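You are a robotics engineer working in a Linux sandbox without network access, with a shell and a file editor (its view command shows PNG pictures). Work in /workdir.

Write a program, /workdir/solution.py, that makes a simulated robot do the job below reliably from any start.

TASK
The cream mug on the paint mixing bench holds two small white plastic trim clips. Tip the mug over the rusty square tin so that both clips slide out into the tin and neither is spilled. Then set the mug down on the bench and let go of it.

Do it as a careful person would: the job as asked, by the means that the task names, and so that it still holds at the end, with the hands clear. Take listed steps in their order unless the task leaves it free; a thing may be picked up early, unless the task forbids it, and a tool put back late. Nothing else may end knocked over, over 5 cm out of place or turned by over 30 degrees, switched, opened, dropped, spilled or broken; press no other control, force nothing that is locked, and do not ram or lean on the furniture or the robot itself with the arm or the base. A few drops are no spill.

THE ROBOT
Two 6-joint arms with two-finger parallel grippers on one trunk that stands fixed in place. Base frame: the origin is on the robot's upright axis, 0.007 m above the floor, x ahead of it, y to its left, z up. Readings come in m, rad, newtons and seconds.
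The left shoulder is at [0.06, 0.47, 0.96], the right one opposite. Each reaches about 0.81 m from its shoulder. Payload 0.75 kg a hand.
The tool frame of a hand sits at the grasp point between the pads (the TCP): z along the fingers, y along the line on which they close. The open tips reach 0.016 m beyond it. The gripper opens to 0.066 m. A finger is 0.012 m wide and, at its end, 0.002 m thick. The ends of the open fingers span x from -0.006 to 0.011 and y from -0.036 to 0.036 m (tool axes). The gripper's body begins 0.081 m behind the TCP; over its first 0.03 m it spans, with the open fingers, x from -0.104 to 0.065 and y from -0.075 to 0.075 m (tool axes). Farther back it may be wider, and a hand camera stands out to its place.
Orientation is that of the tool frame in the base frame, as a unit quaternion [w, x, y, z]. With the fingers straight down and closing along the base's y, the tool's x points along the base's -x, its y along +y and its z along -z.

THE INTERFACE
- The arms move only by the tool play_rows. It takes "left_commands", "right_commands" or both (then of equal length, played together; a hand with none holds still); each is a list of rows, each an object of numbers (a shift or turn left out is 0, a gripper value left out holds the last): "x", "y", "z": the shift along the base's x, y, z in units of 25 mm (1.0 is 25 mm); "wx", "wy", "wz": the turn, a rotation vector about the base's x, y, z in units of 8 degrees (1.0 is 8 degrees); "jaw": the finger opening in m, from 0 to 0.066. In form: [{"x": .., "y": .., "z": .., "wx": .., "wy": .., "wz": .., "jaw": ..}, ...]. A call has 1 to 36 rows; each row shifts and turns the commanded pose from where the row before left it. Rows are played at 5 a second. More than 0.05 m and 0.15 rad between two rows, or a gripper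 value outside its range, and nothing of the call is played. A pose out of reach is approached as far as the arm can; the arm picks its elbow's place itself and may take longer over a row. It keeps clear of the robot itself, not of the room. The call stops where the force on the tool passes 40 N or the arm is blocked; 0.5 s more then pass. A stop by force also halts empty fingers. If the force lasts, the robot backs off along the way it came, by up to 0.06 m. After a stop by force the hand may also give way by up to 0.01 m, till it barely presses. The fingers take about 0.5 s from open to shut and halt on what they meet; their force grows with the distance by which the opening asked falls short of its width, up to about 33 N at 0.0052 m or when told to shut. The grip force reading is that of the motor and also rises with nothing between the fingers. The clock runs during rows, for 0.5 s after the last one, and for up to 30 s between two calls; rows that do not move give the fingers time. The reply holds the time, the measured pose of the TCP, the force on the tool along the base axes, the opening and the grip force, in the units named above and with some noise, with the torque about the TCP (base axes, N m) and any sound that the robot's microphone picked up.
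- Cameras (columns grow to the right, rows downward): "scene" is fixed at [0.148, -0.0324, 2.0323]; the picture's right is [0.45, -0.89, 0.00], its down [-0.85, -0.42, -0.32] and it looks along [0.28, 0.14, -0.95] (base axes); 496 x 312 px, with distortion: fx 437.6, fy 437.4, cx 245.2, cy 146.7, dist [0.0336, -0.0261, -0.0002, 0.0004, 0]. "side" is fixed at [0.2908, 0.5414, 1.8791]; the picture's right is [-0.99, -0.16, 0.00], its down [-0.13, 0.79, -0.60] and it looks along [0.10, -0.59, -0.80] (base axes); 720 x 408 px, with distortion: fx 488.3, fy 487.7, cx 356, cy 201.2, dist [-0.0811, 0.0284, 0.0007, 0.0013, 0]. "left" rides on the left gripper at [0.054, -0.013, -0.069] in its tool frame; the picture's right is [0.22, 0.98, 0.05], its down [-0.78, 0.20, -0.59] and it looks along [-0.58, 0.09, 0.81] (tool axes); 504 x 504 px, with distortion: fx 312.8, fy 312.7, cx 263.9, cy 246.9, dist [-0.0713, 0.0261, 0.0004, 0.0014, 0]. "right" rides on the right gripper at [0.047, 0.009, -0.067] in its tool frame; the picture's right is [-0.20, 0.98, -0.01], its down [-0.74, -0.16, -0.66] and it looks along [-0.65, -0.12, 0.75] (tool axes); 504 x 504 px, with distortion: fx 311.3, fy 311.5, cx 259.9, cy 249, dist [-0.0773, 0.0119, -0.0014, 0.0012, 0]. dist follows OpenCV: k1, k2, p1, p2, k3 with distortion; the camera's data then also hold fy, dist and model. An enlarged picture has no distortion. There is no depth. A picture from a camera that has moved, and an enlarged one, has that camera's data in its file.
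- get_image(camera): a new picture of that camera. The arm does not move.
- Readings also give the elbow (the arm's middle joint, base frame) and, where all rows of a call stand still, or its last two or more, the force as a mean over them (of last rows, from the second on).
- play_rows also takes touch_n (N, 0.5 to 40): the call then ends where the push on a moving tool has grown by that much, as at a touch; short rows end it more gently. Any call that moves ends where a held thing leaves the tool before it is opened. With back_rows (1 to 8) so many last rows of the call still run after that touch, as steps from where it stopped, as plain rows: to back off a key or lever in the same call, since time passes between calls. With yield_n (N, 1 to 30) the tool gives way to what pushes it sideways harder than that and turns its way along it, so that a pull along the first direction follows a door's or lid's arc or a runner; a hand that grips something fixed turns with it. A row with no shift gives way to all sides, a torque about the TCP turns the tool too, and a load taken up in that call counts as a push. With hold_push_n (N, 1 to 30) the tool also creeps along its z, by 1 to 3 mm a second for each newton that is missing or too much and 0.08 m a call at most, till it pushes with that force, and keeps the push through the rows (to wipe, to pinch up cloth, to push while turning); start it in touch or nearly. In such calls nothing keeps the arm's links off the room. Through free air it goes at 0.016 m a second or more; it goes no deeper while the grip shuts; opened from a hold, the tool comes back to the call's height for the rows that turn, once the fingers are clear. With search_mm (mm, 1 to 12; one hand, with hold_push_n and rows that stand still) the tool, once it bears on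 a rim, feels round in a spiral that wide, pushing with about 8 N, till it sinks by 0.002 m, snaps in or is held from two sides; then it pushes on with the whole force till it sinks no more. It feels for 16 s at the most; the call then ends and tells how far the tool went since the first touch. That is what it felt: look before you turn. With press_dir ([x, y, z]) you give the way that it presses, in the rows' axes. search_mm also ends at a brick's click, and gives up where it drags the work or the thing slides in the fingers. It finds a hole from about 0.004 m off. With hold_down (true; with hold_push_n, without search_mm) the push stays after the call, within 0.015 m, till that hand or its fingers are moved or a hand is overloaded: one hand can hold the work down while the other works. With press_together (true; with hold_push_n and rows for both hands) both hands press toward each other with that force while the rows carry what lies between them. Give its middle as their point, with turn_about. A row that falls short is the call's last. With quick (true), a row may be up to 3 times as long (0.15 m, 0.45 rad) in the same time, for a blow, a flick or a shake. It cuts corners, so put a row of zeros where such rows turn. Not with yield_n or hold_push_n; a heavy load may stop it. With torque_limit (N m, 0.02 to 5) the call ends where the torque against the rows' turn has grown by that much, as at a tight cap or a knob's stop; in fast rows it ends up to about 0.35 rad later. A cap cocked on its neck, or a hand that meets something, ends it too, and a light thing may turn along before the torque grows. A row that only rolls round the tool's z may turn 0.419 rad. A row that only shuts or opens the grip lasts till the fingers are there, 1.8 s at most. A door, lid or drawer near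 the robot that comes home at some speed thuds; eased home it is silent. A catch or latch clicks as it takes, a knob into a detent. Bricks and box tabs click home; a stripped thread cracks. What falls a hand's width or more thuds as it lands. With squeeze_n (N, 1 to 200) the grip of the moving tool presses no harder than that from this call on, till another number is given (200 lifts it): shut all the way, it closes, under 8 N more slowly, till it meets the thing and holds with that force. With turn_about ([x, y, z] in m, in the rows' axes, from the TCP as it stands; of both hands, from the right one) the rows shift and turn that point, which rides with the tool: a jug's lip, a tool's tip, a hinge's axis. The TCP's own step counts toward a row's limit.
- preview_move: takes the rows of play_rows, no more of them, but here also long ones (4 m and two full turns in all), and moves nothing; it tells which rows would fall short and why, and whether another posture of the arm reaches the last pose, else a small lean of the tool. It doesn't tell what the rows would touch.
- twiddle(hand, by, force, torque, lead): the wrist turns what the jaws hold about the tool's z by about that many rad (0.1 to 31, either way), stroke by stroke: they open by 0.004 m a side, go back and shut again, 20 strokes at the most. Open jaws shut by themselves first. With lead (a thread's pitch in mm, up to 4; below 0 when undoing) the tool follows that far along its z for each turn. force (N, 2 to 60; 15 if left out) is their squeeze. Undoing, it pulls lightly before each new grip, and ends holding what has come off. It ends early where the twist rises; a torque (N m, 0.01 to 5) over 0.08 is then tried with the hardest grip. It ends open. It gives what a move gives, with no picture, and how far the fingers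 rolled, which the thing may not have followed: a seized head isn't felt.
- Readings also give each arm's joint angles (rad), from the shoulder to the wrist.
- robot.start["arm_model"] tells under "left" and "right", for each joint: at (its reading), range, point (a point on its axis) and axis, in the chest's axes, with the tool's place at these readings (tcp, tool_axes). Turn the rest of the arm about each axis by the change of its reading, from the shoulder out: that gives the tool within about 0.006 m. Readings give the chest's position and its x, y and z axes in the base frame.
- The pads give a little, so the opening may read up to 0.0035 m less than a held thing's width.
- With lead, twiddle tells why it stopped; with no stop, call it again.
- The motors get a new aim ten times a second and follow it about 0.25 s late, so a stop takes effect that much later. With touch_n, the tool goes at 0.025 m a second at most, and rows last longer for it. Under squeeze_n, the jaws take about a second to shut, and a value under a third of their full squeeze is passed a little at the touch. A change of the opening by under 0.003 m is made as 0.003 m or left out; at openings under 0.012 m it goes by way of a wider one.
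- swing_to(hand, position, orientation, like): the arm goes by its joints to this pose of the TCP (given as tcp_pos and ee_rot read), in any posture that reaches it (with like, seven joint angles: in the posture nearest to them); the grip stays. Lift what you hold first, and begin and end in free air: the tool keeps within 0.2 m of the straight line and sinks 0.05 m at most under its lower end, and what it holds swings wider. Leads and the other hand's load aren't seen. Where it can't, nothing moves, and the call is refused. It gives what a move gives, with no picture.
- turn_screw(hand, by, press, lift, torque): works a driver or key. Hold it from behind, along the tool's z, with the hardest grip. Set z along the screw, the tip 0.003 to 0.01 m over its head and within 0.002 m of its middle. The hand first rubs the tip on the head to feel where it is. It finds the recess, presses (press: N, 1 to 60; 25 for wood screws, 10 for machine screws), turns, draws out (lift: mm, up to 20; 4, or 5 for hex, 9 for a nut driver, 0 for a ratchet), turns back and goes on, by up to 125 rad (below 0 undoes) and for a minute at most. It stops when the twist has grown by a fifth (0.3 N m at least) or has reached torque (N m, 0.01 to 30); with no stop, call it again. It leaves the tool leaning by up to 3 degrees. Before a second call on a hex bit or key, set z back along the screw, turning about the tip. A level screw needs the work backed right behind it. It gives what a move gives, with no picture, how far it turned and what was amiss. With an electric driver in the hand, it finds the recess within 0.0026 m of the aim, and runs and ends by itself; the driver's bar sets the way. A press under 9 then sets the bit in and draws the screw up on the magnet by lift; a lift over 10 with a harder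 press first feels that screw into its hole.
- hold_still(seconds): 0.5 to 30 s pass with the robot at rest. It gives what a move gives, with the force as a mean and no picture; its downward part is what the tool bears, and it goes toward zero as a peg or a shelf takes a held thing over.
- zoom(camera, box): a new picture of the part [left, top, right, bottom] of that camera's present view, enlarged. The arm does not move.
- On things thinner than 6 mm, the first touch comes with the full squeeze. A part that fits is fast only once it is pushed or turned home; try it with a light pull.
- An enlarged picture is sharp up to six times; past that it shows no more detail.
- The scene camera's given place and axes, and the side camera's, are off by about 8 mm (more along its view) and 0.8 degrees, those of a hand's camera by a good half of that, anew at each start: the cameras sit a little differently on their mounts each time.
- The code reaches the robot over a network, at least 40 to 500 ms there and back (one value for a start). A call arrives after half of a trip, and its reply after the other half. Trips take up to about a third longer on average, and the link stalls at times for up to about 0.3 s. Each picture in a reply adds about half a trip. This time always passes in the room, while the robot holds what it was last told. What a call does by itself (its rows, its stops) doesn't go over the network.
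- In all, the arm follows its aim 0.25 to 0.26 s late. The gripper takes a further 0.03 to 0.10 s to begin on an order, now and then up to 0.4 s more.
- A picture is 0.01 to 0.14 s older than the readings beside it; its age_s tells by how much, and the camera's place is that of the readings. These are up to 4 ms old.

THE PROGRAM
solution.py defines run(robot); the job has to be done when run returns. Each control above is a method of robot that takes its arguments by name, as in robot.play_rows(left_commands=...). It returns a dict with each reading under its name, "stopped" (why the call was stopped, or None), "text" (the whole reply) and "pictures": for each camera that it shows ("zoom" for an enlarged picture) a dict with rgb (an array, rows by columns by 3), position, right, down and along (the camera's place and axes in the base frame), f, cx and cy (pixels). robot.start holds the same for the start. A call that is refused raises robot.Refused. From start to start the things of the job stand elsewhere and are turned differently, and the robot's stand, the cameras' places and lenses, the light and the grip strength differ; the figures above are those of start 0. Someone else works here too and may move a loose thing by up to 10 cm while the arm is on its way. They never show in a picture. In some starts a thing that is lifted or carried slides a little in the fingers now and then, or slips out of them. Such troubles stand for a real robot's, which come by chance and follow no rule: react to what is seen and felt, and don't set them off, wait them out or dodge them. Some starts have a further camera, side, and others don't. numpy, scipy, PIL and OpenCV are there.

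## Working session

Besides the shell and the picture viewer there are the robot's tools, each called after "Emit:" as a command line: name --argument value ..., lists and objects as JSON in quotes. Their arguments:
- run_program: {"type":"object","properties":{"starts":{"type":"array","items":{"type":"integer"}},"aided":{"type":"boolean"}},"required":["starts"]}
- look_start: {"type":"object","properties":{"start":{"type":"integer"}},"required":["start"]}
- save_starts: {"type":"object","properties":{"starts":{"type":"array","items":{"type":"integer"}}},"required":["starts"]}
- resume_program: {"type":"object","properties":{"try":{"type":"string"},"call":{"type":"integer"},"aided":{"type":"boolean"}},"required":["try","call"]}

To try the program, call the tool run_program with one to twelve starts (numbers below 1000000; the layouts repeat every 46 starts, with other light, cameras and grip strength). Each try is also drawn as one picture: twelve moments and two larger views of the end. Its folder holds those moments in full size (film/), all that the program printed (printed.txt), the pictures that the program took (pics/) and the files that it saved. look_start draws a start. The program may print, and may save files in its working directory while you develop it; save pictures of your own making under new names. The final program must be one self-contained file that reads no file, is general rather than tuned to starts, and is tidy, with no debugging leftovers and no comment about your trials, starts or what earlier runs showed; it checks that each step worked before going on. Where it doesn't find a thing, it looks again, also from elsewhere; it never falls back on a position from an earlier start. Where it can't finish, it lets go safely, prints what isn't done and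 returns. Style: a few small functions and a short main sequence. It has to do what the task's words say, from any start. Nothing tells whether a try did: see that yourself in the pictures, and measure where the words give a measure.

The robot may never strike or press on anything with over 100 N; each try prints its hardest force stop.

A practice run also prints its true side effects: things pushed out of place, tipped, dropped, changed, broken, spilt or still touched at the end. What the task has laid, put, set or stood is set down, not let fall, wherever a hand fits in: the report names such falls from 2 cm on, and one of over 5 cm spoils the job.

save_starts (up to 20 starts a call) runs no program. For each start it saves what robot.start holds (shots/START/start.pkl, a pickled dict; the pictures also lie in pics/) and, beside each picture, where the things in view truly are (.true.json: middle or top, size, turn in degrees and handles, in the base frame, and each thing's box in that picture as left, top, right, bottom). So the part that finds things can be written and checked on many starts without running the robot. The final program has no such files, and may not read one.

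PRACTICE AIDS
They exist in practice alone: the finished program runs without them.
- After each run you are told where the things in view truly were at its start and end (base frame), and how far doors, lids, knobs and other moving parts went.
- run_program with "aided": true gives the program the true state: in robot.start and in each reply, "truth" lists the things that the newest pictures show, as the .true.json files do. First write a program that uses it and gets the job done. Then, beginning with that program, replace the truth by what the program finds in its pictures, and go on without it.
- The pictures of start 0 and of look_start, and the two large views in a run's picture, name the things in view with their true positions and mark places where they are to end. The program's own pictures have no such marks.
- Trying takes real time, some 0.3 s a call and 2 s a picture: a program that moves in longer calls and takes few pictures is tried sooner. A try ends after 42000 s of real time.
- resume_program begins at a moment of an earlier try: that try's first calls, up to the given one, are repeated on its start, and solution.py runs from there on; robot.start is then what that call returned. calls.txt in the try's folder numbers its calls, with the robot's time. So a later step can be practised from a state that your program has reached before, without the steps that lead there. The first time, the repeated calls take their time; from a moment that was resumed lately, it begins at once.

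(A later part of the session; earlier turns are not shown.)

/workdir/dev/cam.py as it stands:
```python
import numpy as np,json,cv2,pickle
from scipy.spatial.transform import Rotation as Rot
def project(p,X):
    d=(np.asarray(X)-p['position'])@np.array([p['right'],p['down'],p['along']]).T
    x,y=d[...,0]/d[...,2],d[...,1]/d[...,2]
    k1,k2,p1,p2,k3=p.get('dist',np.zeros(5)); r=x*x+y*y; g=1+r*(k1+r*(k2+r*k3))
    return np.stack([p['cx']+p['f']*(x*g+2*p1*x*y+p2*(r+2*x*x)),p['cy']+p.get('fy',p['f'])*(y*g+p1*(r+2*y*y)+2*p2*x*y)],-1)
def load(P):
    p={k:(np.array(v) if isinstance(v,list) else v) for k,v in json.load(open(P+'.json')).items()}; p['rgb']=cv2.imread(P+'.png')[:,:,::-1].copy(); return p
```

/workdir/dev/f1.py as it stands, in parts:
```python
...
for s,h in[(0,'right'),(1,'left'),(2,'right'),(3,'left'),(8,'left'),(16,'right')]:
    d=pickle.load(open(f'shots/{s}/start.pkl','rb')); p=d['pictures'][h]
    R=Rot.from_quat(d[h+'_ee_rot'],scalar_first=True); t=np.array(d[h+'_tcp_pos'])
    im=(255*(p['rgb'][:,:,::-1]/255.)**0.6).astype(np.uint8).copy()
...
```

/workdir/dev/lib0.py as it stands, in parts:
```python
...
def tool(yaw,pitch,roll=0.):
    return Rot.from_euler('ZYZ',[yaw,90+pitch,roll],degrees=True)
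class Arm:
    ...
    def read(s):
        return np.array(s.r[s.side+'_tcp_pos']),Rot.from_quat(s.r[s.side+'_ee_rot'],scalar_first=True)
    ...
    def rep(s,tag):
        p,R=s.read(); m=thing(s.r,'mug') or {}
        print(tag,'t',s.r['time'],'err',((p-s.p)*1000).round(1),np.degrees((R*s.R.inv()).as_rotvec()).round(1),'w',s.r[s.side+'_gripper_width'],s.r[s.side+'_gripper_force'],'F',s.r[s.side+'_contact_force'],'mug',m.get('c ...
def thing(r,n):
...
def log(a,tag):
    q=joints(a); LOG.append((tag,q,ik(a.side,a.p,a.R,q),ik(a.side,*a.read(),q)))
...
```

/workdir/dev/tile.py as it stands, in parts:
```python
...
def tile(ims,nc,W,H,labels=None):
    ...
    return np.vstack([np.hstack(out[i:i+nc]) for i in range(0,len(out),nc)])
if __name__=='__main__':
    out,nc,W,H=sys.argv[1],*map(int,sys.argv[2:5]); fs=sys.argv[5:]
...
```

View /workdir/view/a.png

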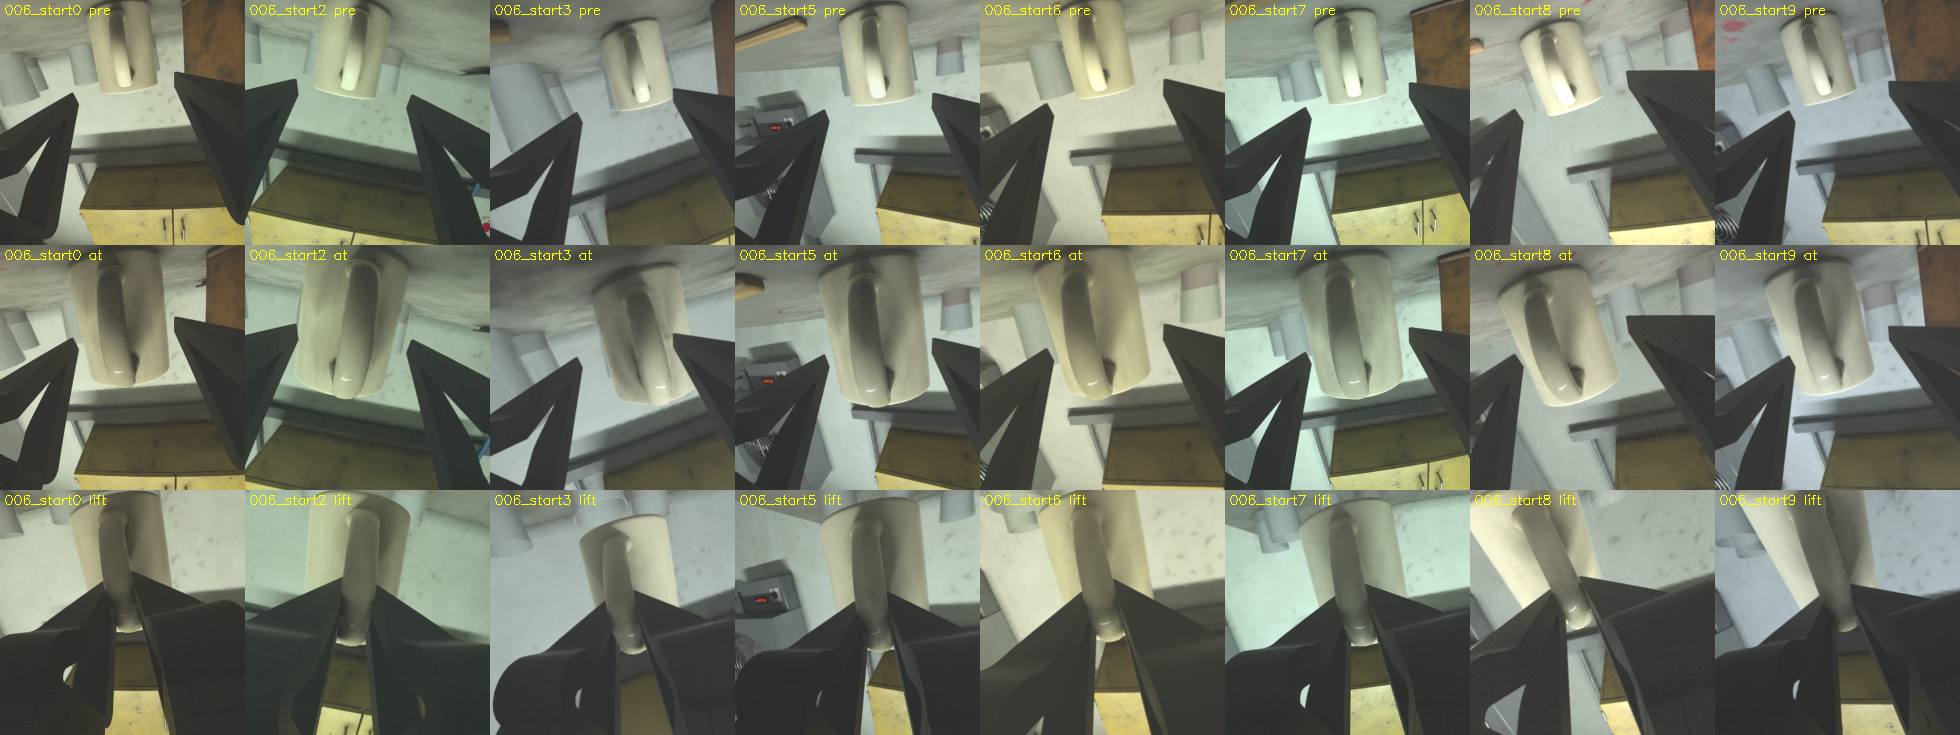

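```bash
cd /workdir; cat > dev/f2.py <<'E'
from cam import *; from tile import tile
import glob,os
from scipy.optimize import least_squares
from scipy.ndimage import map_coordinates
from scipy.sparse import lil_matrix
np.set_printoptions(precision=2,suppress=True,linewidth=200)
def intool(p,d,h):
    R=Rot.from_quat(d[h+'_ee_rot'],scalar_first=True).inv(); q=dict(p)
    q['position']=R.apply(p['position']-d[h+'_tcp_pos'])
    for k in('right','down','along'): q[k]=R.apply(p[k])
    q['h']=d[h+'_gripper_width']*500; q['g']=cv2.GaussianBlur(p['rgb'].astype('f').mean(2),(0,0),1.0); return q
def lines(m,h):
    xa,ya,xb,zb,xc,zc,xd,yd,xe,ye=m; o=[]
    for s in(-1,1):
        o+=[[(xa,s*(h+ya),-35),(xb,s*h,zb)],[(xb,s*h,zb),(xc,s*h,zc)],[(xd,s*(h+yd),zc),(xe,s*(h+ye),-15)]]
    return np.array(o)/1000
def pr(p,c,X): return project(p,Rot.from_rotvec(np.radians(c[3:])).apply(X.reshape(-1,3)-p['position']).reshape(X.shape)+p['position']+c[:3]/1000)
def resid(p,m,c,obs):
    L=lines(m,p['h']); k,t,uv=obs
    P=L[k,0]+t[:,None]*(L[k,1]-L[k,0]); a=pr(p,c,P); b=pr(p,c,P+0.01*(L[k,1]-L[k,0])); d=b-a; d/=np.linalg.norm(d,axis=1)[:,None]
    return d[:,0]*(uv-a)[:,1]-d[:,1]*(uv-a)[:,0]
d=pickle.load(open('shots/0/start.pkl','rb')); p=intool(d['pictures']['right'],d,'right')
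obs=(np.array([3,3,4,4,5,5,0,0,1,1,2,2]),np.array([1,0,0,1,0,.8,1,0,0,1,0,.8]),np.array([(359,178),(473,445),(359,178),(359,148),(364,148),(504,175),(161,215),(117,470),(161,215),(150,191),(144,193),(0,276)]))
m0=np.array([-15,3,-6,16,6,16,6,2,14,15.])
r=least_squares(lambda x:np.r_[resid(p,x[:10],x[10:],obs),(x[:10]-m0)/[10,5,.5,.5,.5,.5,.5,.5,10,10],x[10:]/[3,3,3,.3,.3,.3]],np.r_[m0,np.zeros(6)]); m=r.x[:10]; print(r.x)
P=[]
for s in sorted(os.listdir('shots'))[:30]:
    d=pickle.load(open(f'shots/{s}/start.pkl','rb')); P.append(intool(d['pictures']['left'],d,'left'))
for f in glob.glob('runs/006*/data.pkl'):
    for d in pickle.load(open(f,'rb')):
        if d['tag']=='pre': P.append(intool(d['pic'],d['read'],d['side']))
k=np.repeat(np.arange(6),[20,5,20]*2); t=np.concatenate([np.linspace(.05,.95,20),np.linspace(.2,.8,5),np.linspace(.05,.95,20)]*2)
def normals(p,m,c):
    L=lines(m,p['h']); X=L[k,0]+t[:,None]*(L[k,1]-L[k,0]); a=pr(p,c,X); d=pr(p,c,X+0.01*(L[k,1]-L[k,0]))-a; d/=np.linalg.norm(d,axis=1)[:,None]
    return a,np.c_[-d[:,1],d[:,0]]*np.where(k<3,1,-1)[:,None]
def samp(p,uv): return map_coordinates(p['g'],[uv[...,1],uv[...,0]],order=1,mode='nearest')
def observe(p,m,c,w):
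    a,n=normals(p,m,c); s=np.arange(-w,w,.2); uv=a[:,None]+s[None,:,None]*n[:,None]
    g=samp(p,uv+n[:,None])-samp(p,uv-n[:,None]); j=g.argmax(1); ok=(g.max(1)>8)&(a.min(1)>5)&(a.max(1)<498)
    return k[ok],t[ok],uv[np.arange(len(j)),j][ok]
C=[]
rng=np.random.default_rng(0)
for p in P:
    best=None
    for c in np.c_[rng.normal(0,3.5,(600,3)),np.zeros((600,3))]:
        a,n=normals(p,m,c); sc=np.clip(samp(p,a+5*n)-samp(p,a-5*n),-30,30).sum()
        if best is None or sc>best[0]: best=sc,c
    C.append(best[1])
C=np.array(C)
for w in(10,6,3):
    O=[observe(p,m,c,w) for p,c in zip(P,C)]
    def F(x): return np.concatenate([np.r_[resid(p,x[:10],c,o),c/[3,3,3,.3,.3,.3]] for p,c,o in zip(P,x[10:].reshape(-1,6),O)]+[[x[6]-x[4]]])
    S=lil_matrix((len(F(np.r_[m,C.ravel()])),10+C.size)); S[:,:10]=1; i=0
    for j,o in enumerate(O): n=len(o[0])+6; S[i:i+n,10+6*j:16+6*j]=1; i+=n
    r=least_squares(F,np.r_[m,C.ravel()],jac_sparsity=S,loss='soft_l1',f_scale=.7,x_scale='jac',max_nfev=40); m=r.x[:10]; C=r.x[10:].reshape(-1,6)
    print(m,'mean',C.mean(0),'sd',C.std(0),'res',np.median(np.abs(r.fun)))
print(np.array([np.median(np.abs(resid(p,m,c,o))) for p,c,o in zip(P,C,O)]))
E
time python3 dev/f2.py
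```

```text
[-21.65   4.24  -5.24  16.01   6.    16.08   5.25   1.76  11.62  15.76  -0.51  -1.55   3.51   0.08   0.03   0.01]
[-20.83   5.02  -2.45  16.83   7.45  16.57   7.45   2.22  13.84  15.69] mean [ 0.08  0.65  0.12  0.06 -0.01 -0.06] sd [3.72 2.75 4.54 0.3  0.23 0.24] res 0.19267359996951028
[-20.73   5.02  -2.33  16.82   7.51  16.67   7.51   2.24  13.97  15.61] mean [-0.03  0.63  0.1   0.04 -0.01 -0.06] sd [3.72 2.77 4.55 0.26 0.25 0.24] res 0.18566527991228604
[-20.69   5.03  -2.26  16.75   7.59  16.63   7.59   2.18  14.    15.67] mean [-0.08  0.63  0.11  0.04 -0.01 -0.06] sd [3.72 2.77 4.55 0.26 0.26 0.25] res 0.182704935764336
[0.22 0.16 0.15 0.19 0.17 0.16 0.19 0.16 0.18 0.16 0.17 0.17 0.25 0.15 0.16 0.17 0.19 0.22 0.23 0.18 0.17 0.2  0.21 0.16 0.19 0.14 0.2  0.2  0.18 0.19 0.17 0.16 0.16 0.18 0.16 0.17 0.19 0.19]
real	0m12.722s
user	0m12.544s
sys	0m0.228s
```

```bash
cd /workdir; cat > dev/c1.py <<'E'
from cam import *; from tile import tile
ims=[]
P=[[d['pic'] for d in pickle.load(open(f'runs/006_start{s}/data.pkl','rb')) if d['tag']==t][0] for s,t in[(3,'at'),(7,'near'),(6,'lift')]]
P+=[pickle.load(open(f'shots/{s}/start.pkl','rb'))['pictures']['scene'] for s in(2,18,4)]
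rows=[[],[],[]]
for p in P:
    c=np.log(cv2.GaussianBlur(p['rgb'].astype('f'),(0,0),1)+12)[:330]
    y=c[...,0]-c[...,2]; r=c[...,0]-c[...,1]; L=c.mean(2); m=L>np.median(L)
    y-=np.median(y[m]); r-=np.median(r[m])
    rows[0].append(p['rgb'][:330,:,::-1])
    for i,f in((1,y*400),(2,r*600)): rows[i].append(cv2.applyColorMap(np.clip(100+f,0,255).astype(np.uint8),cv2.COLORMAP_TURBO))
cv2.imwrite('view/a.png',tile(sum(rows,[]),6,330,215))
E
python3 dev/c1.py
```

```text
(no output)
```

View /workdir/view/a.png

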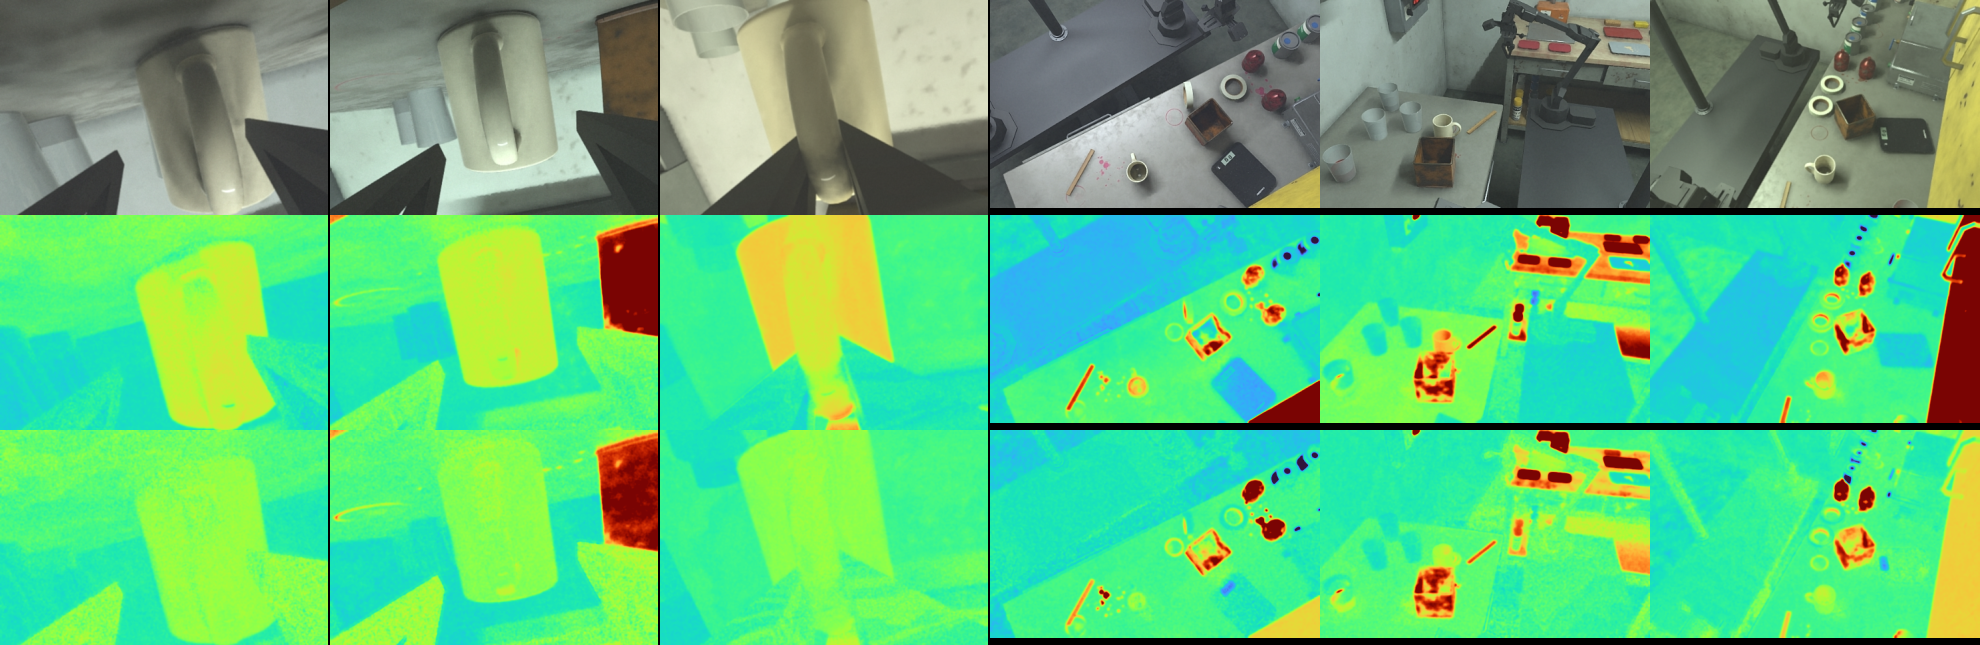

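```bash
cd /workdir; cat > dev/vis.py <<'E'
import cv2
import numpy as np
from scipy.interpolate import CubicSpline
from scipy.spatial.transform import Rotation

UP = np.array([0.0, 0.0, 1.0])
MUG_RADIUS, MUG_HEIGHT = 0.039, 0.095
TIN_HALF, TIN_HEIGHT = 0.062, 0.125
HANDLE_WIDTH = 0.014


def frame(position=(0, 0, 0), yaw=0.0, pitch=0.0, roll=0.0):
    """A pose whose x axis has this heading and dips by pitch (degrees)."""
    pose = np.eye(4)
    pose[:3, :3] = Rotation.from_euler("ZYX", [yaw, pitch, roll], degrees=True).as_matrix()
    pose[:3, 3] = position
    return pose


def place(pose, points):
    return points @ np.swapaxes(pose[..., :3, :3], -1, -2) + pose[..., None, :3, 3]


def unit(vectors):
    return vectors / (np.linalg.norm(vectors, axis=-1, keepdims=True) + 1e-12)


def sweep(path, profile):
    """Surface grid (points, normals) of a profile drawn along a level path, both complex."""
    outward = -1j * np.gradient(path)
    flat = path[:, None] + (outward / abs(outward))[:, None] * profile.real
    points = np.stack([flat.real, flat.imag, 0 * flat.real + profile.imag], -1)
    return np.dstack([points, unit(np.cross(np.gradient(points, axis=0), np.gradient(points, axis=1)))])


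def oval(count, wide, high=None):
    angle = np.linspace(0, 2 * np.pi, count + 1) + 0.01
    return wide * np.cos(angle) + 1j * (high or wide) * np.sin(angle)


def wall(height, foot, taper):
    """Profile of a wall with a rounded foot."""
    bend = foot * (np.exp(1j * np.linspace(-np.pi / 2, 0, 5)) - 1 + 1j) - taper
    return np.r_[bend[0] - 0.01, bend, np.linspace(bend[-1] + 0.002j, 1j * height, 20)]


def outline(surfaces, inside, eye):
    """Visible points (with normals) at which the surfaces turn away from the eye."""
    found = []
    for grid in surfaces:
        for rows in grid, grid.swapaxes(0, 1):
            facing = ((rows[..., :3] - eye) * rows[..., 3:]).sum(-1)
            i, j = np.nonzero(facing[:-1] * facing[1:] < 0)
            share = facing[i, j] / (facing[i, j] - facing[i + 1, j])
            found.append(rows[i, j] + share[:, None] * (rows[i + 1, j] - rows[i, j]))
    points, normals = np.hsplit(np.vstack(found), 2)
    rays = unit(eye - points)
    seen = ~inside(points + np.arange(0, 0.12, 0.004)[:, None, None] * rays).any(0)
    return points[seen], np.cross(normals, rays)[seen]

HP=np.array([40+78j,52+82j,62+79j,68.5+70j,71.5+58.5j,68.5+46j,61+32j,51+23j,38.5+18j])
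def mug_surfaces(hp=HP,foot=0.005,taper=0.001,rim=0.002,ha=0.0045,hb=0.007):
    ear = CubicSpline(range(9), hp/1000)(np.linspace(7, 1, 20))
    handle = sweep(ear, oval(12, ha, hb))[..., [0, 2, 1, 3, 5, 4]] * [-1, 1, 1, -1, 1, 1]
    ring = oval(40, MUG_RADIUS)
    return [sweep(ring, wall(MUG_HEIGHT - 0.003, foot, taper)),
            sweep(ring, oval(12, rim) - rim + 1j * (MUG_HEIGHT - rim)), handle]
MUG = mug_surfaces()

def mug_outline(eye,S=None):
    return outline(S or MUG, lambda p: (np.hypot(p[..., 0], p[..., 1]) < MUG_RADIUS - 0.0025)
                   & (abs(p[..., 2] - MUG_HEIGHT / 2) < MUG_HEIGHT / 2 - 0.0035), eye)


def finger_corners(width):
    """Corners of both fingers as the hand camera sees them, in the tool frame."""
    one = np.array([[-20.7, 5.0, -35], [-2.3, 0, 16.7], [7.6, 0, 16.7], [7.6, 2.2, 16.7], [14.0, 15.7, -15]]) / 1000
    one[:, 1] += width / 2
    return np.array([one[::-1] * [1, -1, 1], one])


def finger_outline(width):
    points, tangents = [], []
    for corners in finger_corners(width):
        for a, b in zip(corners, corners[1:]):
            line = np.linspace(a, b, int(np.linalg.norm(b - a) / 0.0016))[1:-1]
            points += list(line)
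            tangents += [unit(b - a)] * len(line)
    return np.array(points), np.array(tangents)


class View:
    """One picture with its camera."""

    def __init__(self, picture):
        self.picture = picture
        self.pose = np.eye(4)
        self.pose[:3] = np.column_stack([picture[key] for key in ("right", "down", "along", "position")])
        rgb = picture["rgb"].astype(np.float32)
        self.light = np.log(cv2.GaussianBlur(rgb.mean(2), (0, 0), 0.8) + 25)
        red, green, blue = np.moveaxis(np.log(cv2.GaussianBlur(rgb, (0, 0), 1.1) + 12), 2, 0)
        self.warm, self.red = red - blue, red - green
        self.free = np.ones_like(self.light)

    def pixels(self, points):
        """Picture places (column + i row) of points."""
        local = (points - self.pose[:3, 3]) @ self.pose[:3, :3]
        flat = (local[..., 0] + 1j * local[..., 1]) / np.maximum(local[..., 2], 0.005)
        k1, k2, p1, p2, k3 = self.picture.get("dist", np.zeros(5))
        square = np.minimum(abs(flat) ** 2, 2)
        flat = (flat * (1 + square * (k1 + square * (k2 + square * k3)) + 2 * (p2 * flat.real + p1 * flat.imag))
                + square * complex(p2, p1))
        lens = self.picture
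        return lens["cx"] + lens["f"] * flat.real + 1j * (lens["cy"] + lens.get("fy", lens["f"]) * flat.imag)

    def edges(self, tone):
        """Maps, ever more blurred, of the edges' directions and of the way in which tone rises."""
        def slope(image):
            return (cv2.Scharr(image, -1, 1, 0) + 1j * cv2.Scharr(image, -1, 0, 1)) / 32

        def crest(field, floor):
            return self.free * field / (cv2.dilate(abs(field), np.ones((3, 3))) + floor ** 2)

        rise = slope(tone)
        lines = crest(slope(self.light) ** 2 + slope(2.5 * self.warm) ** 2, 0.02)
        steps = crest(rise * abs(rise), 0.012)
        maps = np.dstack([lines.real, lines.imag, steps.real, steps.imag])
        return [cv2.GaussianBlur(maps, (0, 0), blur) * np.hypot(1, blur) for blur in BLURS]


BLURS = np.array([0.6, 1.5, 3, 6])


def sample(image, pixels):
    pixels = np.atleast_2d(pixels)
    return cv2.remap(image, pixels.real.astype(np.float32), pixels.imag.astype(np.float32), cv2.INTER_LINEAR)


def agreement(view, edges, poses, points, tangents):
    """How well each outline point lies on an edge, for each pose, and where it lies."""
    pixels = view.pixels(place(poses, points))
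    inward = 1j * (view.pixels(place(poses, points + 1e-4 * tangents)) - pixels)
    inward /= abs(inward) + 1e-12
    wanted = np.stack([(inward ** 2).real, (inward ** 2).imag, inward.real, inward.imag], -1)
    return (sample(edges, pixels) * wanted) @ [0.65, 0.65, 0.35, 0.35]


def fit(view, edges, shape, guess, spread, pivot=(0, 0, 0.06), rounds=25, count=250, seed=0):
    """The pose near the guess at which the shape's outline best follows the edges, and its score."""
    def posed(steps):
        change = np.tile(np.eye(4), (len(steps), 1, 1))
        change[:, :3, :3] = Rotation.from_rotvec(steps[:, 3:] * spread[3:], degrees=True).as_matrix()
        change[:, :3, 3] = steps[:, :3] * spread[:3] + pivot - change[:, :3, :3] @ pivot
        return guess @ change

    random = np.random.default_rng(seed)
    mean, scatter = np.zeros(6), np.eye(6)
    for turn in range(rounds):
        steps = random.multivariate_normal(mean, scatter, count * (3 if turn < 2 else 1))
        steps[0] = mean
        poses = posed(steps)
        points, tangents = shape(np.linalg.solve(poses[0], view.pose[:, 3])[:3])
        stray = np.median(view.pixels(place(poses[:30], points)).std(0))
        level = abs(BLURS - stray / 3).argmin()
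        scores = agreement(view, edges[level], poses, points, tangents).mean(1)
        best = steps[np.argsort(0.003 * (steps ** 2).sum(1) - scores)[:count // 10]]
        scatter = 0.4 * scatter + 0.6 * (best - mean).T @ (best - mean) / len(best)
        mean = best.mean(0)
    pose = posed(mean[None])[0]
    in_sight = sample(view.free, view.pixels(place(pose, points))).sum()
    return pose, agreement(view, edges[0], pose, points, tangents).sum() / max(in_sight, len(points) / 3)


def tool_pose(reply, side):
    pose = frame(reply[side + "_tcp_pos"])
    pose[:3, :3] = Rotation.from_quat(np.roll(reply[side + "_ee_rot"], -1)).as_matrix()
    return pose


def mask_fingers(view, tool, width):
    for corners in finger_corners(width):
        corners[[0, -1]] += 0.5 * (corners[[0, -1]] - corners[[1, -2]])
        pixels = view.pixels(place(tool, corners))
        cv2.fillPoly(view.free, [np.c_[pixels.real, pixels.imag].astype(np.int32)], 0)
    view.free = cv2.erode(view.free, np.ones((9, 9)))
E
cat > dev/t1.py <<'E'
from vis import *; from tile import tile
import pickle,glob,sys,time
np.set_printoptions(precision=1,suppress=True,linewidth=200)
inv=np.linalg.inv
def truemug(tr):
    m=[t for t in tr if t['name']=='mug'][0]; T=frame(m['centre'],m['yaw']-180)@frame((0.019,0,-0.0475)); return T
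def six(T): return np.r_[T[:3,3]*1000,Rotation.from_matrix(T[:3,:3]).as_euler('ZYX',degrees=True)]
def draw(im,v,T,pts,col):
    for z in v.pixels(place(T,pts)): cv2.circle(im,(int(z.real*16),int(z.imag*16)),20,col,-1,cv2.LINE_AA,4)
if __name__=='__main__':
  ims=[];OUT=[]
  for r in sorted(glob.glob('runs/006*')):
    cam=None
    for d in pickle.load(open(r+'/data.pkl','rb')):
        if d['tag'] not in('pre','near','at','lift'): continue
        t0=time.time()
        v=View(d['pic']); tool=tool_pose(d['read'],d['side']); w=d['read'][d['side']+'_gripper_width']
        fo=finger_outline(w)
        F,sf=fit(v,v.edges(-v.light/3),lambda e:fo,tool,[.005,.005,.005,.15,.15,.15],pivot=(0.05,0,-0.07))
        if cam is None: cam=inv(F)@v.pose
        v.pose=tool@cam; mask_fingers(v,tool,w)
        g=truemug(d['truth']) if d['tag']!='lift' else tool@rel
        M,s=fit(v,v.edges(v.warm),mug_outline,g,[.008,.008,.006,3,3 if d['tag']!='lift' else 10,5]); rel=inv(tool)@M
        print(r[-6:],d['tag'].ljust(4),six(inv(tool)@F)[:3],'%.2f'%sf,'mug-true',six(inv(g)@M),'tool in mug',six(inv(M)@tool@frame(pitch=-90)),'%.2f'%s,'%.1fs'%(time.time()-t0))
        OUT.append((r,d['tag'],d['pic'],v.pose,v.free,M,s))
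        im=d['pic']['rgb'][:,:,::-1].copy(); draw(im,v,tool,fo[0],(0,255,0)); draw(im,v,M,mug_outline((inv(M)@v.pose)[:3,3])[0],(0,0,255))
        if r[-1] in'038': ims.append(im[:370,60:440])
  cv2.imwrite('view/a.png',tile(ims,4,380,370)); pickle.dump(OUT,open('dev/fits.pkl','wb'))
E
python3 dev/t1.py | tr -s ' '
```

```text
start0 pre [-2.2 -1.9 3.9] 0.81 mug-true [-3.2 0.6 -2.8 -0.9 -0. 2.9] tool in mug [-128.4 1.9 87.3 -0.1 19.7 -2.7] 0.51 0.3s
start0 near [-3.3 -2.2 3.6] 0.81 mug-true [-2.4 0.9 -2.5 -0.7 -0.5 2.9] tool in mug [-89.2 2.5 74.7 -0.3 20.5 -3.3] 0.61 0.3s
start0 at [-3.4 -1.9 3.6] 0.83 mug-true [-1.7 0.5 -2. -0.7 -1. 2.8] tool in mug [-58.9 2.5 62.6 -0.1 21. -3. ] 0.54 0.3s
start0 lift [ 1.8 -1. -9. ] 0.60 mug-true [-1. 0.3 1.1 0.6 1. -2.7] tool in mug [-59. 0.1 60.5 0.2 20. -0.1] 0.66 0.3s
start2 pre [ 0.6 -2. -3.6] 0.77 mug-true [-3.1 -3.1 -0.9 -2.7 -1.4 3.6] tool in mug [-126.3 2.3 88.8 1.1 21.2 -4. ] 0.49 0.3s
start2 near [ 0.2 -2. -3.4] 0.76 mug-true [-2.3 -3.1 -1.3 -2.9 -2.1 3.3] tool in mug [-85.5 1.8 73.1 1.4 22.4 -3.2] 0.57 0.3s
start2 at [-0.1 -2.3 -3.5] 0.78 mug-true [-1.9 -2.4 -1.5 -2.9 -2.1 3.5] tool in mug [-56.9 2.4 63.6 1.6 22. -3.6] 0.51 0.3s
start2 lift [ 9.6 -2.9 -23.3] 0.47 mug-true [ 1. 1.8 3.2 2.6 -0.3 -3.3] tool in mug [-57.4 -0.3 60.7 0.3 22.3 -0. ] 0.60 0.3s
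start3 pre [2.1 3.2 1.7] 0.81 mug-true [-4.4 18.2 0.4 2.1 0.5 -1.1] tool in mug [-128.9 -14.1 81.9 -1.9 19.5 0.9] 0.54 0.3s
start3 near [1. 3.4 2.2] 0.85 mug-true [-5.1 16.7 -0.2 1.7 1.2 -0.6] tool in mug [-88.1 -13.6 67.3 -1.2 18.8 0.7] 0.54 0.3s
start3 at [1.6 3.5 1.6] 0.84 mug-true [-2.5 16.1 -0.5 2.4 -3. -1.3] tool in mug [-56. -15.4 60.6 -2. 23.4 0.8] 0.49 0.3s
start3 lift [ 8.9 4.3 -13.2] 0.53 mug-true [ -2.1 -10. -1.6 2.7 4.1 2. ] tool in mug [-58.5 -0.9 58.2 -5.2 19.1 -0.9] 0.64 0.3s
start5 pre [-1.7 0.4 4.3] 0.76 mug-true [-10.7 3.3 -9.7 0.9 0.6 0.3] tool in mug [-121.9 1.2 94.7 -1. 19.2 -0. ] 0.50 0.3s
start5 near [-2. 0.5 4.2] 0.79 mug-true [-9.5 1.5 -8.3 0.7 0.2 0.2] tool in mug [-83.4 -1.8 77.2 -1. 20.1 -0.5] 0.59 0.3s
start5 at [-1.9 0.4 4.1] 0.79 mug-true [-8. 1. -7.2 0.8 -0.1 0.1] tool in mug [-53.8 1.5 67.5 -0.4 20. 0.3] 0.53 0.3s
start5 lift [ 4.7 2. -11.4] 0.63 mug-true [-0.7 1. 1.3 -0.8 0.9 0.2] tool in mug [-54.2 0. 65.3 0.3 19.1 0.1] 0.69 0.3s
start6 pre [ 2.4 -0.6 -8.8] 0.85 mug-true [ 1.2 -10.9 -4.5 10.4 -0.3 -0.5] tool in mug [-129.1 34.3 90.3 -10.5 20.2 0.5] 0.49 0.3s
start6 near [ 1.7 -0.2 -9. ] 0.84 mug-true [ 1.9 -10. -3.3 -1. 0.2 -0.4] tool in mug [-93.8 8.5 72. 1.5 19.9 0.5] 0.58 0.3s
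start6 at [ 1.7 -0.2 -8.8] 0.84 mug-true [ 3.1 -10. -3. -1.2 -1. -0.5] tool in mug [-64.1 7.1 64.8 1.5 21.2 0.9] 0.53 0.3s
start6 lift [ 7.1 0.3 -18. ] 0.68 mug-true [-1.1 3.9 -1.6 -2.5 0.3 -0.4] tool in mug [-63.5 -0. 66.2 4.2 20.9 1.3] 0.61 0.3s
start7 pre [9.2 3.8 0.9] 0.78 mug-true [-8. 0.1 -7.8 -1.2 0.6 2.7] tool in mug [-125.3 2.4 90.9 0.5 19.4 -2.8] 0.49 0.3s
start7 near [7.6 4. 1.2] 0.77 mug-true [-6.2 -0.7 -7.3 -1.1 -0.4 2.7] tool in mug [-85.1 2.9 77. 0.4 20.6 -2.7] 0.57 0.3s
start7 at [8. 4. 1.2] 0.78 mug-true [-6.7 -0.9 -5.6 -1.1 0.6 2.6] tool in mug [-55.7 3.1 65. 0.4 19.2 -2.8] 0.52 0.3s
start7 lift [ 14.7 5.4 -14.8] 0.58 mug-true [ 0.5 2. 2.6 1.7 -1.1 -2.5] tool in mug [-55. 0.1 63.5 -0.4 20.3 -0.2] 0.68 0.3s
start8 pre [ 6.9 2.7 -1.8] 0.82 mug-true [ 10.3 -15.7 5.4 -1.9 -1.9 -1.1] tool in mug [-140. 9.9 83.5 2.5 21.4 1.2] 0.48 0.3s
start8 near [ 5.8 2.9 -1.2] 0.84 mug-true [ 10.5 -14.2 4.4 -2. -2.4 -1.1] tool in mug [-100. 10.2 70.3 2.7 22.4 1.2] 0.54 0.3s
start8 at [ 6. 2.8 -1.9] 0.85 mug-true [ 10.6 -12.9 3.5 -2.3 -2.7 -1.1] tool in mug [-69.6 10.4 60.4 2.8 22.5 1.8] 0.55 0.2s
start8 lift [ 9.6 3.3 -9. ] 0.72 mug-true [-29.1 -2.8 -22.4 -12.8 22.9 -4.6] tool in mug [-71.4 -0.9 59.7 14.3 -0.8 0.3] 0.55 0.2s
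start9 pre [3.4 6.5 5.1] 0.84 mug-true [ -3.2 -13.6 -15.7 -2.5 2.1 0.5] tool in mug [-133. 9.9 95.9 2.5 17.6 -0.1] 0.51 0.3s
start9 near [3.8 6.2 5.2] 0.85 mug-true [ -1.6 -12.8 -13.5 -2.5 1.7 0.7] tool in mug [-93.1 8.6 78.3 2. 18.7 -0.8] 0.59 0.3s
start9 at [3.3 6.3 5. ] 0.86 mug-true [ -1.3 -12.2 -11.2 -2.5 2. 0.8] tool in mug [-63.3 9.8 67.3 2.4 17.9 -1. ] 0.57 0.3s
start9 lift [ 11.8 8.1 -16. ] 0.62 mug-true [-33.6 4.5 -4.6 -1.4 26.3 -3.8] tool in mug [-58.6 1.2 51.5 3.1 -8.5 1.1] 0.42 0.3s
```

View /workdir/view/a.png

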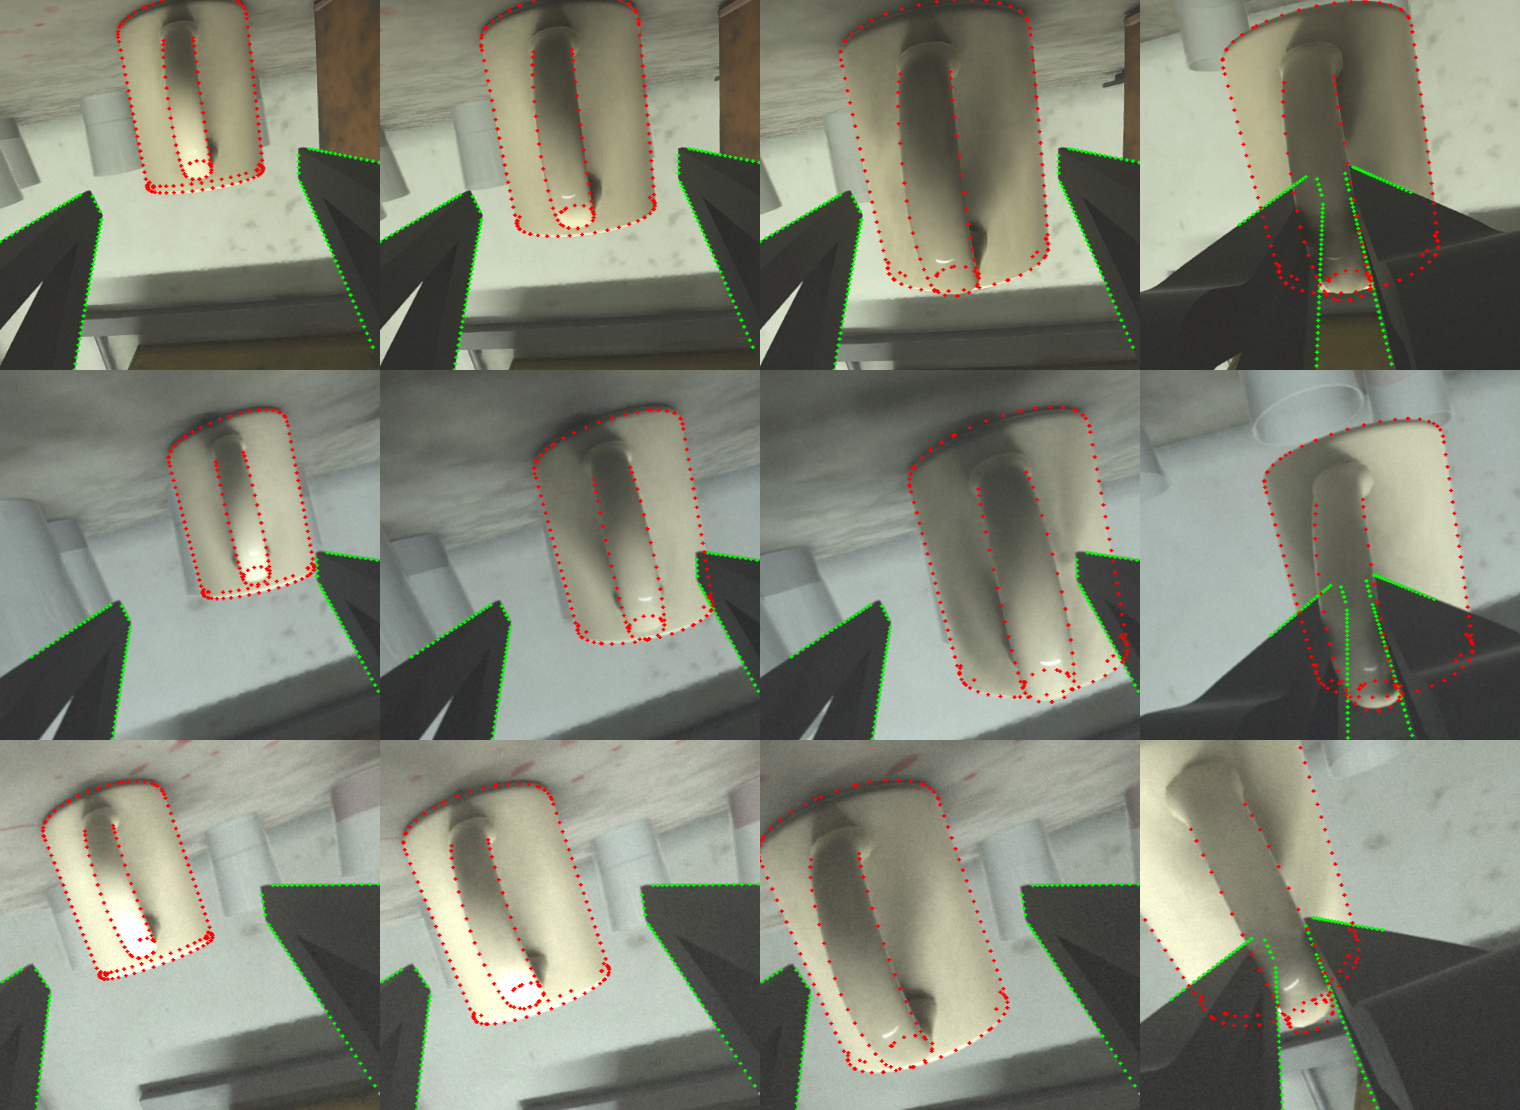

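```bash
cd /workdir; python3 - <<'E'
import re
s=open('dev/vis.py').read()
a=s.index('def wall('); b=s.index('def outline(')
s=s[:a]+s[b:]
a=s.index('def oval('); b=s.index('def outline(')
s=s[:a]+'''def arc(centre, radius, first, last, count):
    return centre + radius * np.exp(1j * np.radians(np.linspace(first, last, count)))


'''+s[b:]
a=s.index('HP=np.array'); b=s.index('def finger_corners')
s=s[:a]+'''
EAR = CubicSpline(range(9), np.array([40+78j,52+82j,62+79j,68.5+70j,71.5+58.5j,68.5+46j,61+32j,51+23j,38.5+18j])/1000)(np.linspace(7, 1, 24))
def mug_surfaces(z0=0.002,foot=0.005,taper=0.001,rim=0.002,ha=0.0045,hb=0.007,top=0.0):
    section = arc(0, 1, 1, 361, 13)
    profile = np.r_[arc(MUG_RADIUS - taper - foot + 1j * (z0 + foot), foot, -100, -10, 4),
                    np.linspace(MUG_RADIUS - taper + 0.012j, MUG_RADIUS - top + 1j * (MUG_HEIGHT - 0.005), 20),
                    arc(MUG_RADIUS - rim + 1j * (MUG_HEIGHT - rim), rim, 0, 200, 6)]
    return [sweep(arc(0, MUG_RADIUS, 0, 360, 49), profile - MUG_RADIUS),
            sweep(EAR, ha * section.real + 1j * hb * section.imag)[..., [0, 2, 1, 3, 5, 4]] * [-1, 1, 1, -1, 1, 1]]
MUG = mug_surfaces()

def in_mug(points):
    x, y, z = np.moveaxis(points, -1, 0)
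    body = (np.hypot(x, y) < MUG_RADIUS - 0.0025) & (abs(z - MUG_HEIGHT / 2) < MUG_HEIGHT / 2 - 0.004)
    near = (abs(y) < 0.004) & (x < -MUG_RADIUS)
    body[near] = abs((1j * z - x)[near, None] - EAR).min(1) < 0.003
    return body

def mug_outline(eye,S=None):
    return outline(S or MUG, in_mug, eye)


SIDE = np.r_[np.linspace(0.06 - 0.054j, 0.06 + 0.054j, 14), arc(0.057 + 0.057j, 0.003, 0, 90, 3)]
SQUARE = np.outer([1, 1j, -1, -1j], SIDE).ravel()
TIN = [sweep(SQUARE, np.r_[arc(-0.001 + 0.002j, 0.002, -100, 0, 4), np.linspace(0.005j, 0.118j, 12)]),
       sweep(SQUARE, arc(1j * (TIN_HEIGHT - 0.002), 0.002, -60, 240, 8))]

def in_tin(points):
    return (abs(points - TIN_HEIGHT / 2 * UP) < TIN_HALF - 0.004).all(-1)

def tin_outline(eye):
    return outline(TIN, in_tin, eye)


'''+s[b:]
open('dev/vis.py','w').write(s)
E
cat > dev/t2.py <<'E'
from t1 import *
from scipy.optimize import minimize
O=[o for o in pickle.load(open('dev/fits.pkl','rb')) if o[1] in('near','at') or (o[1]=='lift' and o[0][-1] in '0357')]
V=[]
for r,tag,pic,pose,free,M,s in O:
    v=View(pic); v.pose=pose; v.free=free; V.append([v,v.edges(v.warm),M])
x=np.array([2,5,1,2,4.5,7,0.2])
for it in range(4):
    S=mug_surfaces(*x/1000); sc=[]
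    for e in V:
        e[2],s=fit(e[0],e[1],lambda q:mug_outline(q,S),e[2],[.002,.002,.002,1,2,2],rounds=16); sc.append(s)
    def f(x):
        S=mug_surfaces(*x/1000); t=0
        for v,e,M in V:
            p,tg=mug_outline((inv(M)@v.pose)[:3,3],S); t+=agreement(v,e[1 if it<2 else 0],M,p,tg).mean()
        return -t/len(V)
    r=minimize(f,x,method='Nelder-Mead',options=dict(maxfev=300,initial_simplex=np.r_[[x],x+np.diag([1,2,.5,.5,.5,.5,.4])])); x=r.x; print(np.mean(sc),r.fun,list(x.round(2)))
E
python3 dev/t2.py | sed 's/np.float64//g'
cat > dev/t3.py <<'E'
from t1 import *
ims=[]
for r in sorted(glob.glob('runs/006*')):
    for d in pickle.load(open(r+'/data.pkl','rb')):
        if d['tag'] not in('zmug','ztin'): continue
        v=View(d['pic'])
        if d['tag']=='zmug': g=truemug(d['truth']); sh=mug_outline; tone=v.warm
        else:
            t=[t for t in d['truth'] if 'rusty' in t['name']][0]; g=frame(t['centre']-0.0625*UP,t['yaw']); sh=tin_outline; tone=-v.light/3
        M,s=fit(v,v.edges(tone),sh,g,[.015,.015,.008,.3,.3,5])
        print(r[-6:],d['tag'],six(inv(g)@M)[3:],(M-g)[:3,3]*1000,'%.2f'%s)
        im=d['pic']['rgb'][:,:,::-1].copy(); draw(im,v,M,sh((inv(M)@v.pose)[:3,3])[0],(0,255,0))
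        if r[-1] in '027': ims.append(im[:,90:400])
cv2.imwrite('view/a.png',tile(ims,6,310,312))
E
python3 dev/t3.py
```

```text
0.6192399980430006 -0.6895860993294506 [(2.94), (2.65), (1.08), (2.34), (4.18), (6.79), (-0.04)]
0.6383141053338267 -0.6939160366466253 [(3.1), (2.34), (1.11), (2.6), (4.03), (6.76), (-0.0)]
0.638031981503262 -0.5643927811484899 [(3.17), (2.19), (1.1), (2.59), (3.94), (6.8), (0.0)]
0.6404866903732462 -0.5663103351754134 [(3.23), (2.08), (1.08), (2.56), (3.91), (6.83), (0.01)]
start0 zmug [-1.   0.1  0.1] [-18.2 -20.2  -4.5] 0.46
start0 ztin [-0.4 -0.2  0.1] [-25.6 -23.8  20.4] 0.42
start2 zmug [-0.8 -0.  -0.4] [-5.4 -5.3 20.4] 0.58
start2 ztin [-0.7  0.6 -0. ] [ -3.5 -12.5   8.8] 0.42
start3 zmug [-1.  -0.1 -0.2] [13.8 -5.5 -1.7] 0.58
start3 ztin [-0.6  0.4 -0.2] [11.5 -0.4 -8.1] 0.44
start5 zmug [ 0.1 -0.1  0.3] [  0.9 -14.3  18.7] 0.54
start5 ztin [ 0.3 -0.4  0. ] [  0.2 -19.    1.4] 0.43
start6 zmug [ 1.6  0.4 -0. ] [-10.5  -8.4  -5.2] 0.51
start6 ztin [ 0.4 -0.2 -0.5] [-10.3 -11.1   1.7] 0.36
start7 zmug [ 0.3 -0.   0.2] [-6.5 -2.7 16.8] 0.47
start7 ztin [ 0.1 -0.2  0.1] [-10.2  -0.2   2. ] 0.35
start8 zmug [0.1 0.1 0. ] [-5.7 11.8 10.8] 0.51
start8 ztin [-0.   0.1 -0. ] [-5.2  3.4  3.6] 0.47
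start9 zmug [-1.8  0.3  0.3] [-10.1  -6.    0.2] 0.52
start9 ztin [-0.8  0.   0.1] [-11.   -9.   17.4] 0.37
```

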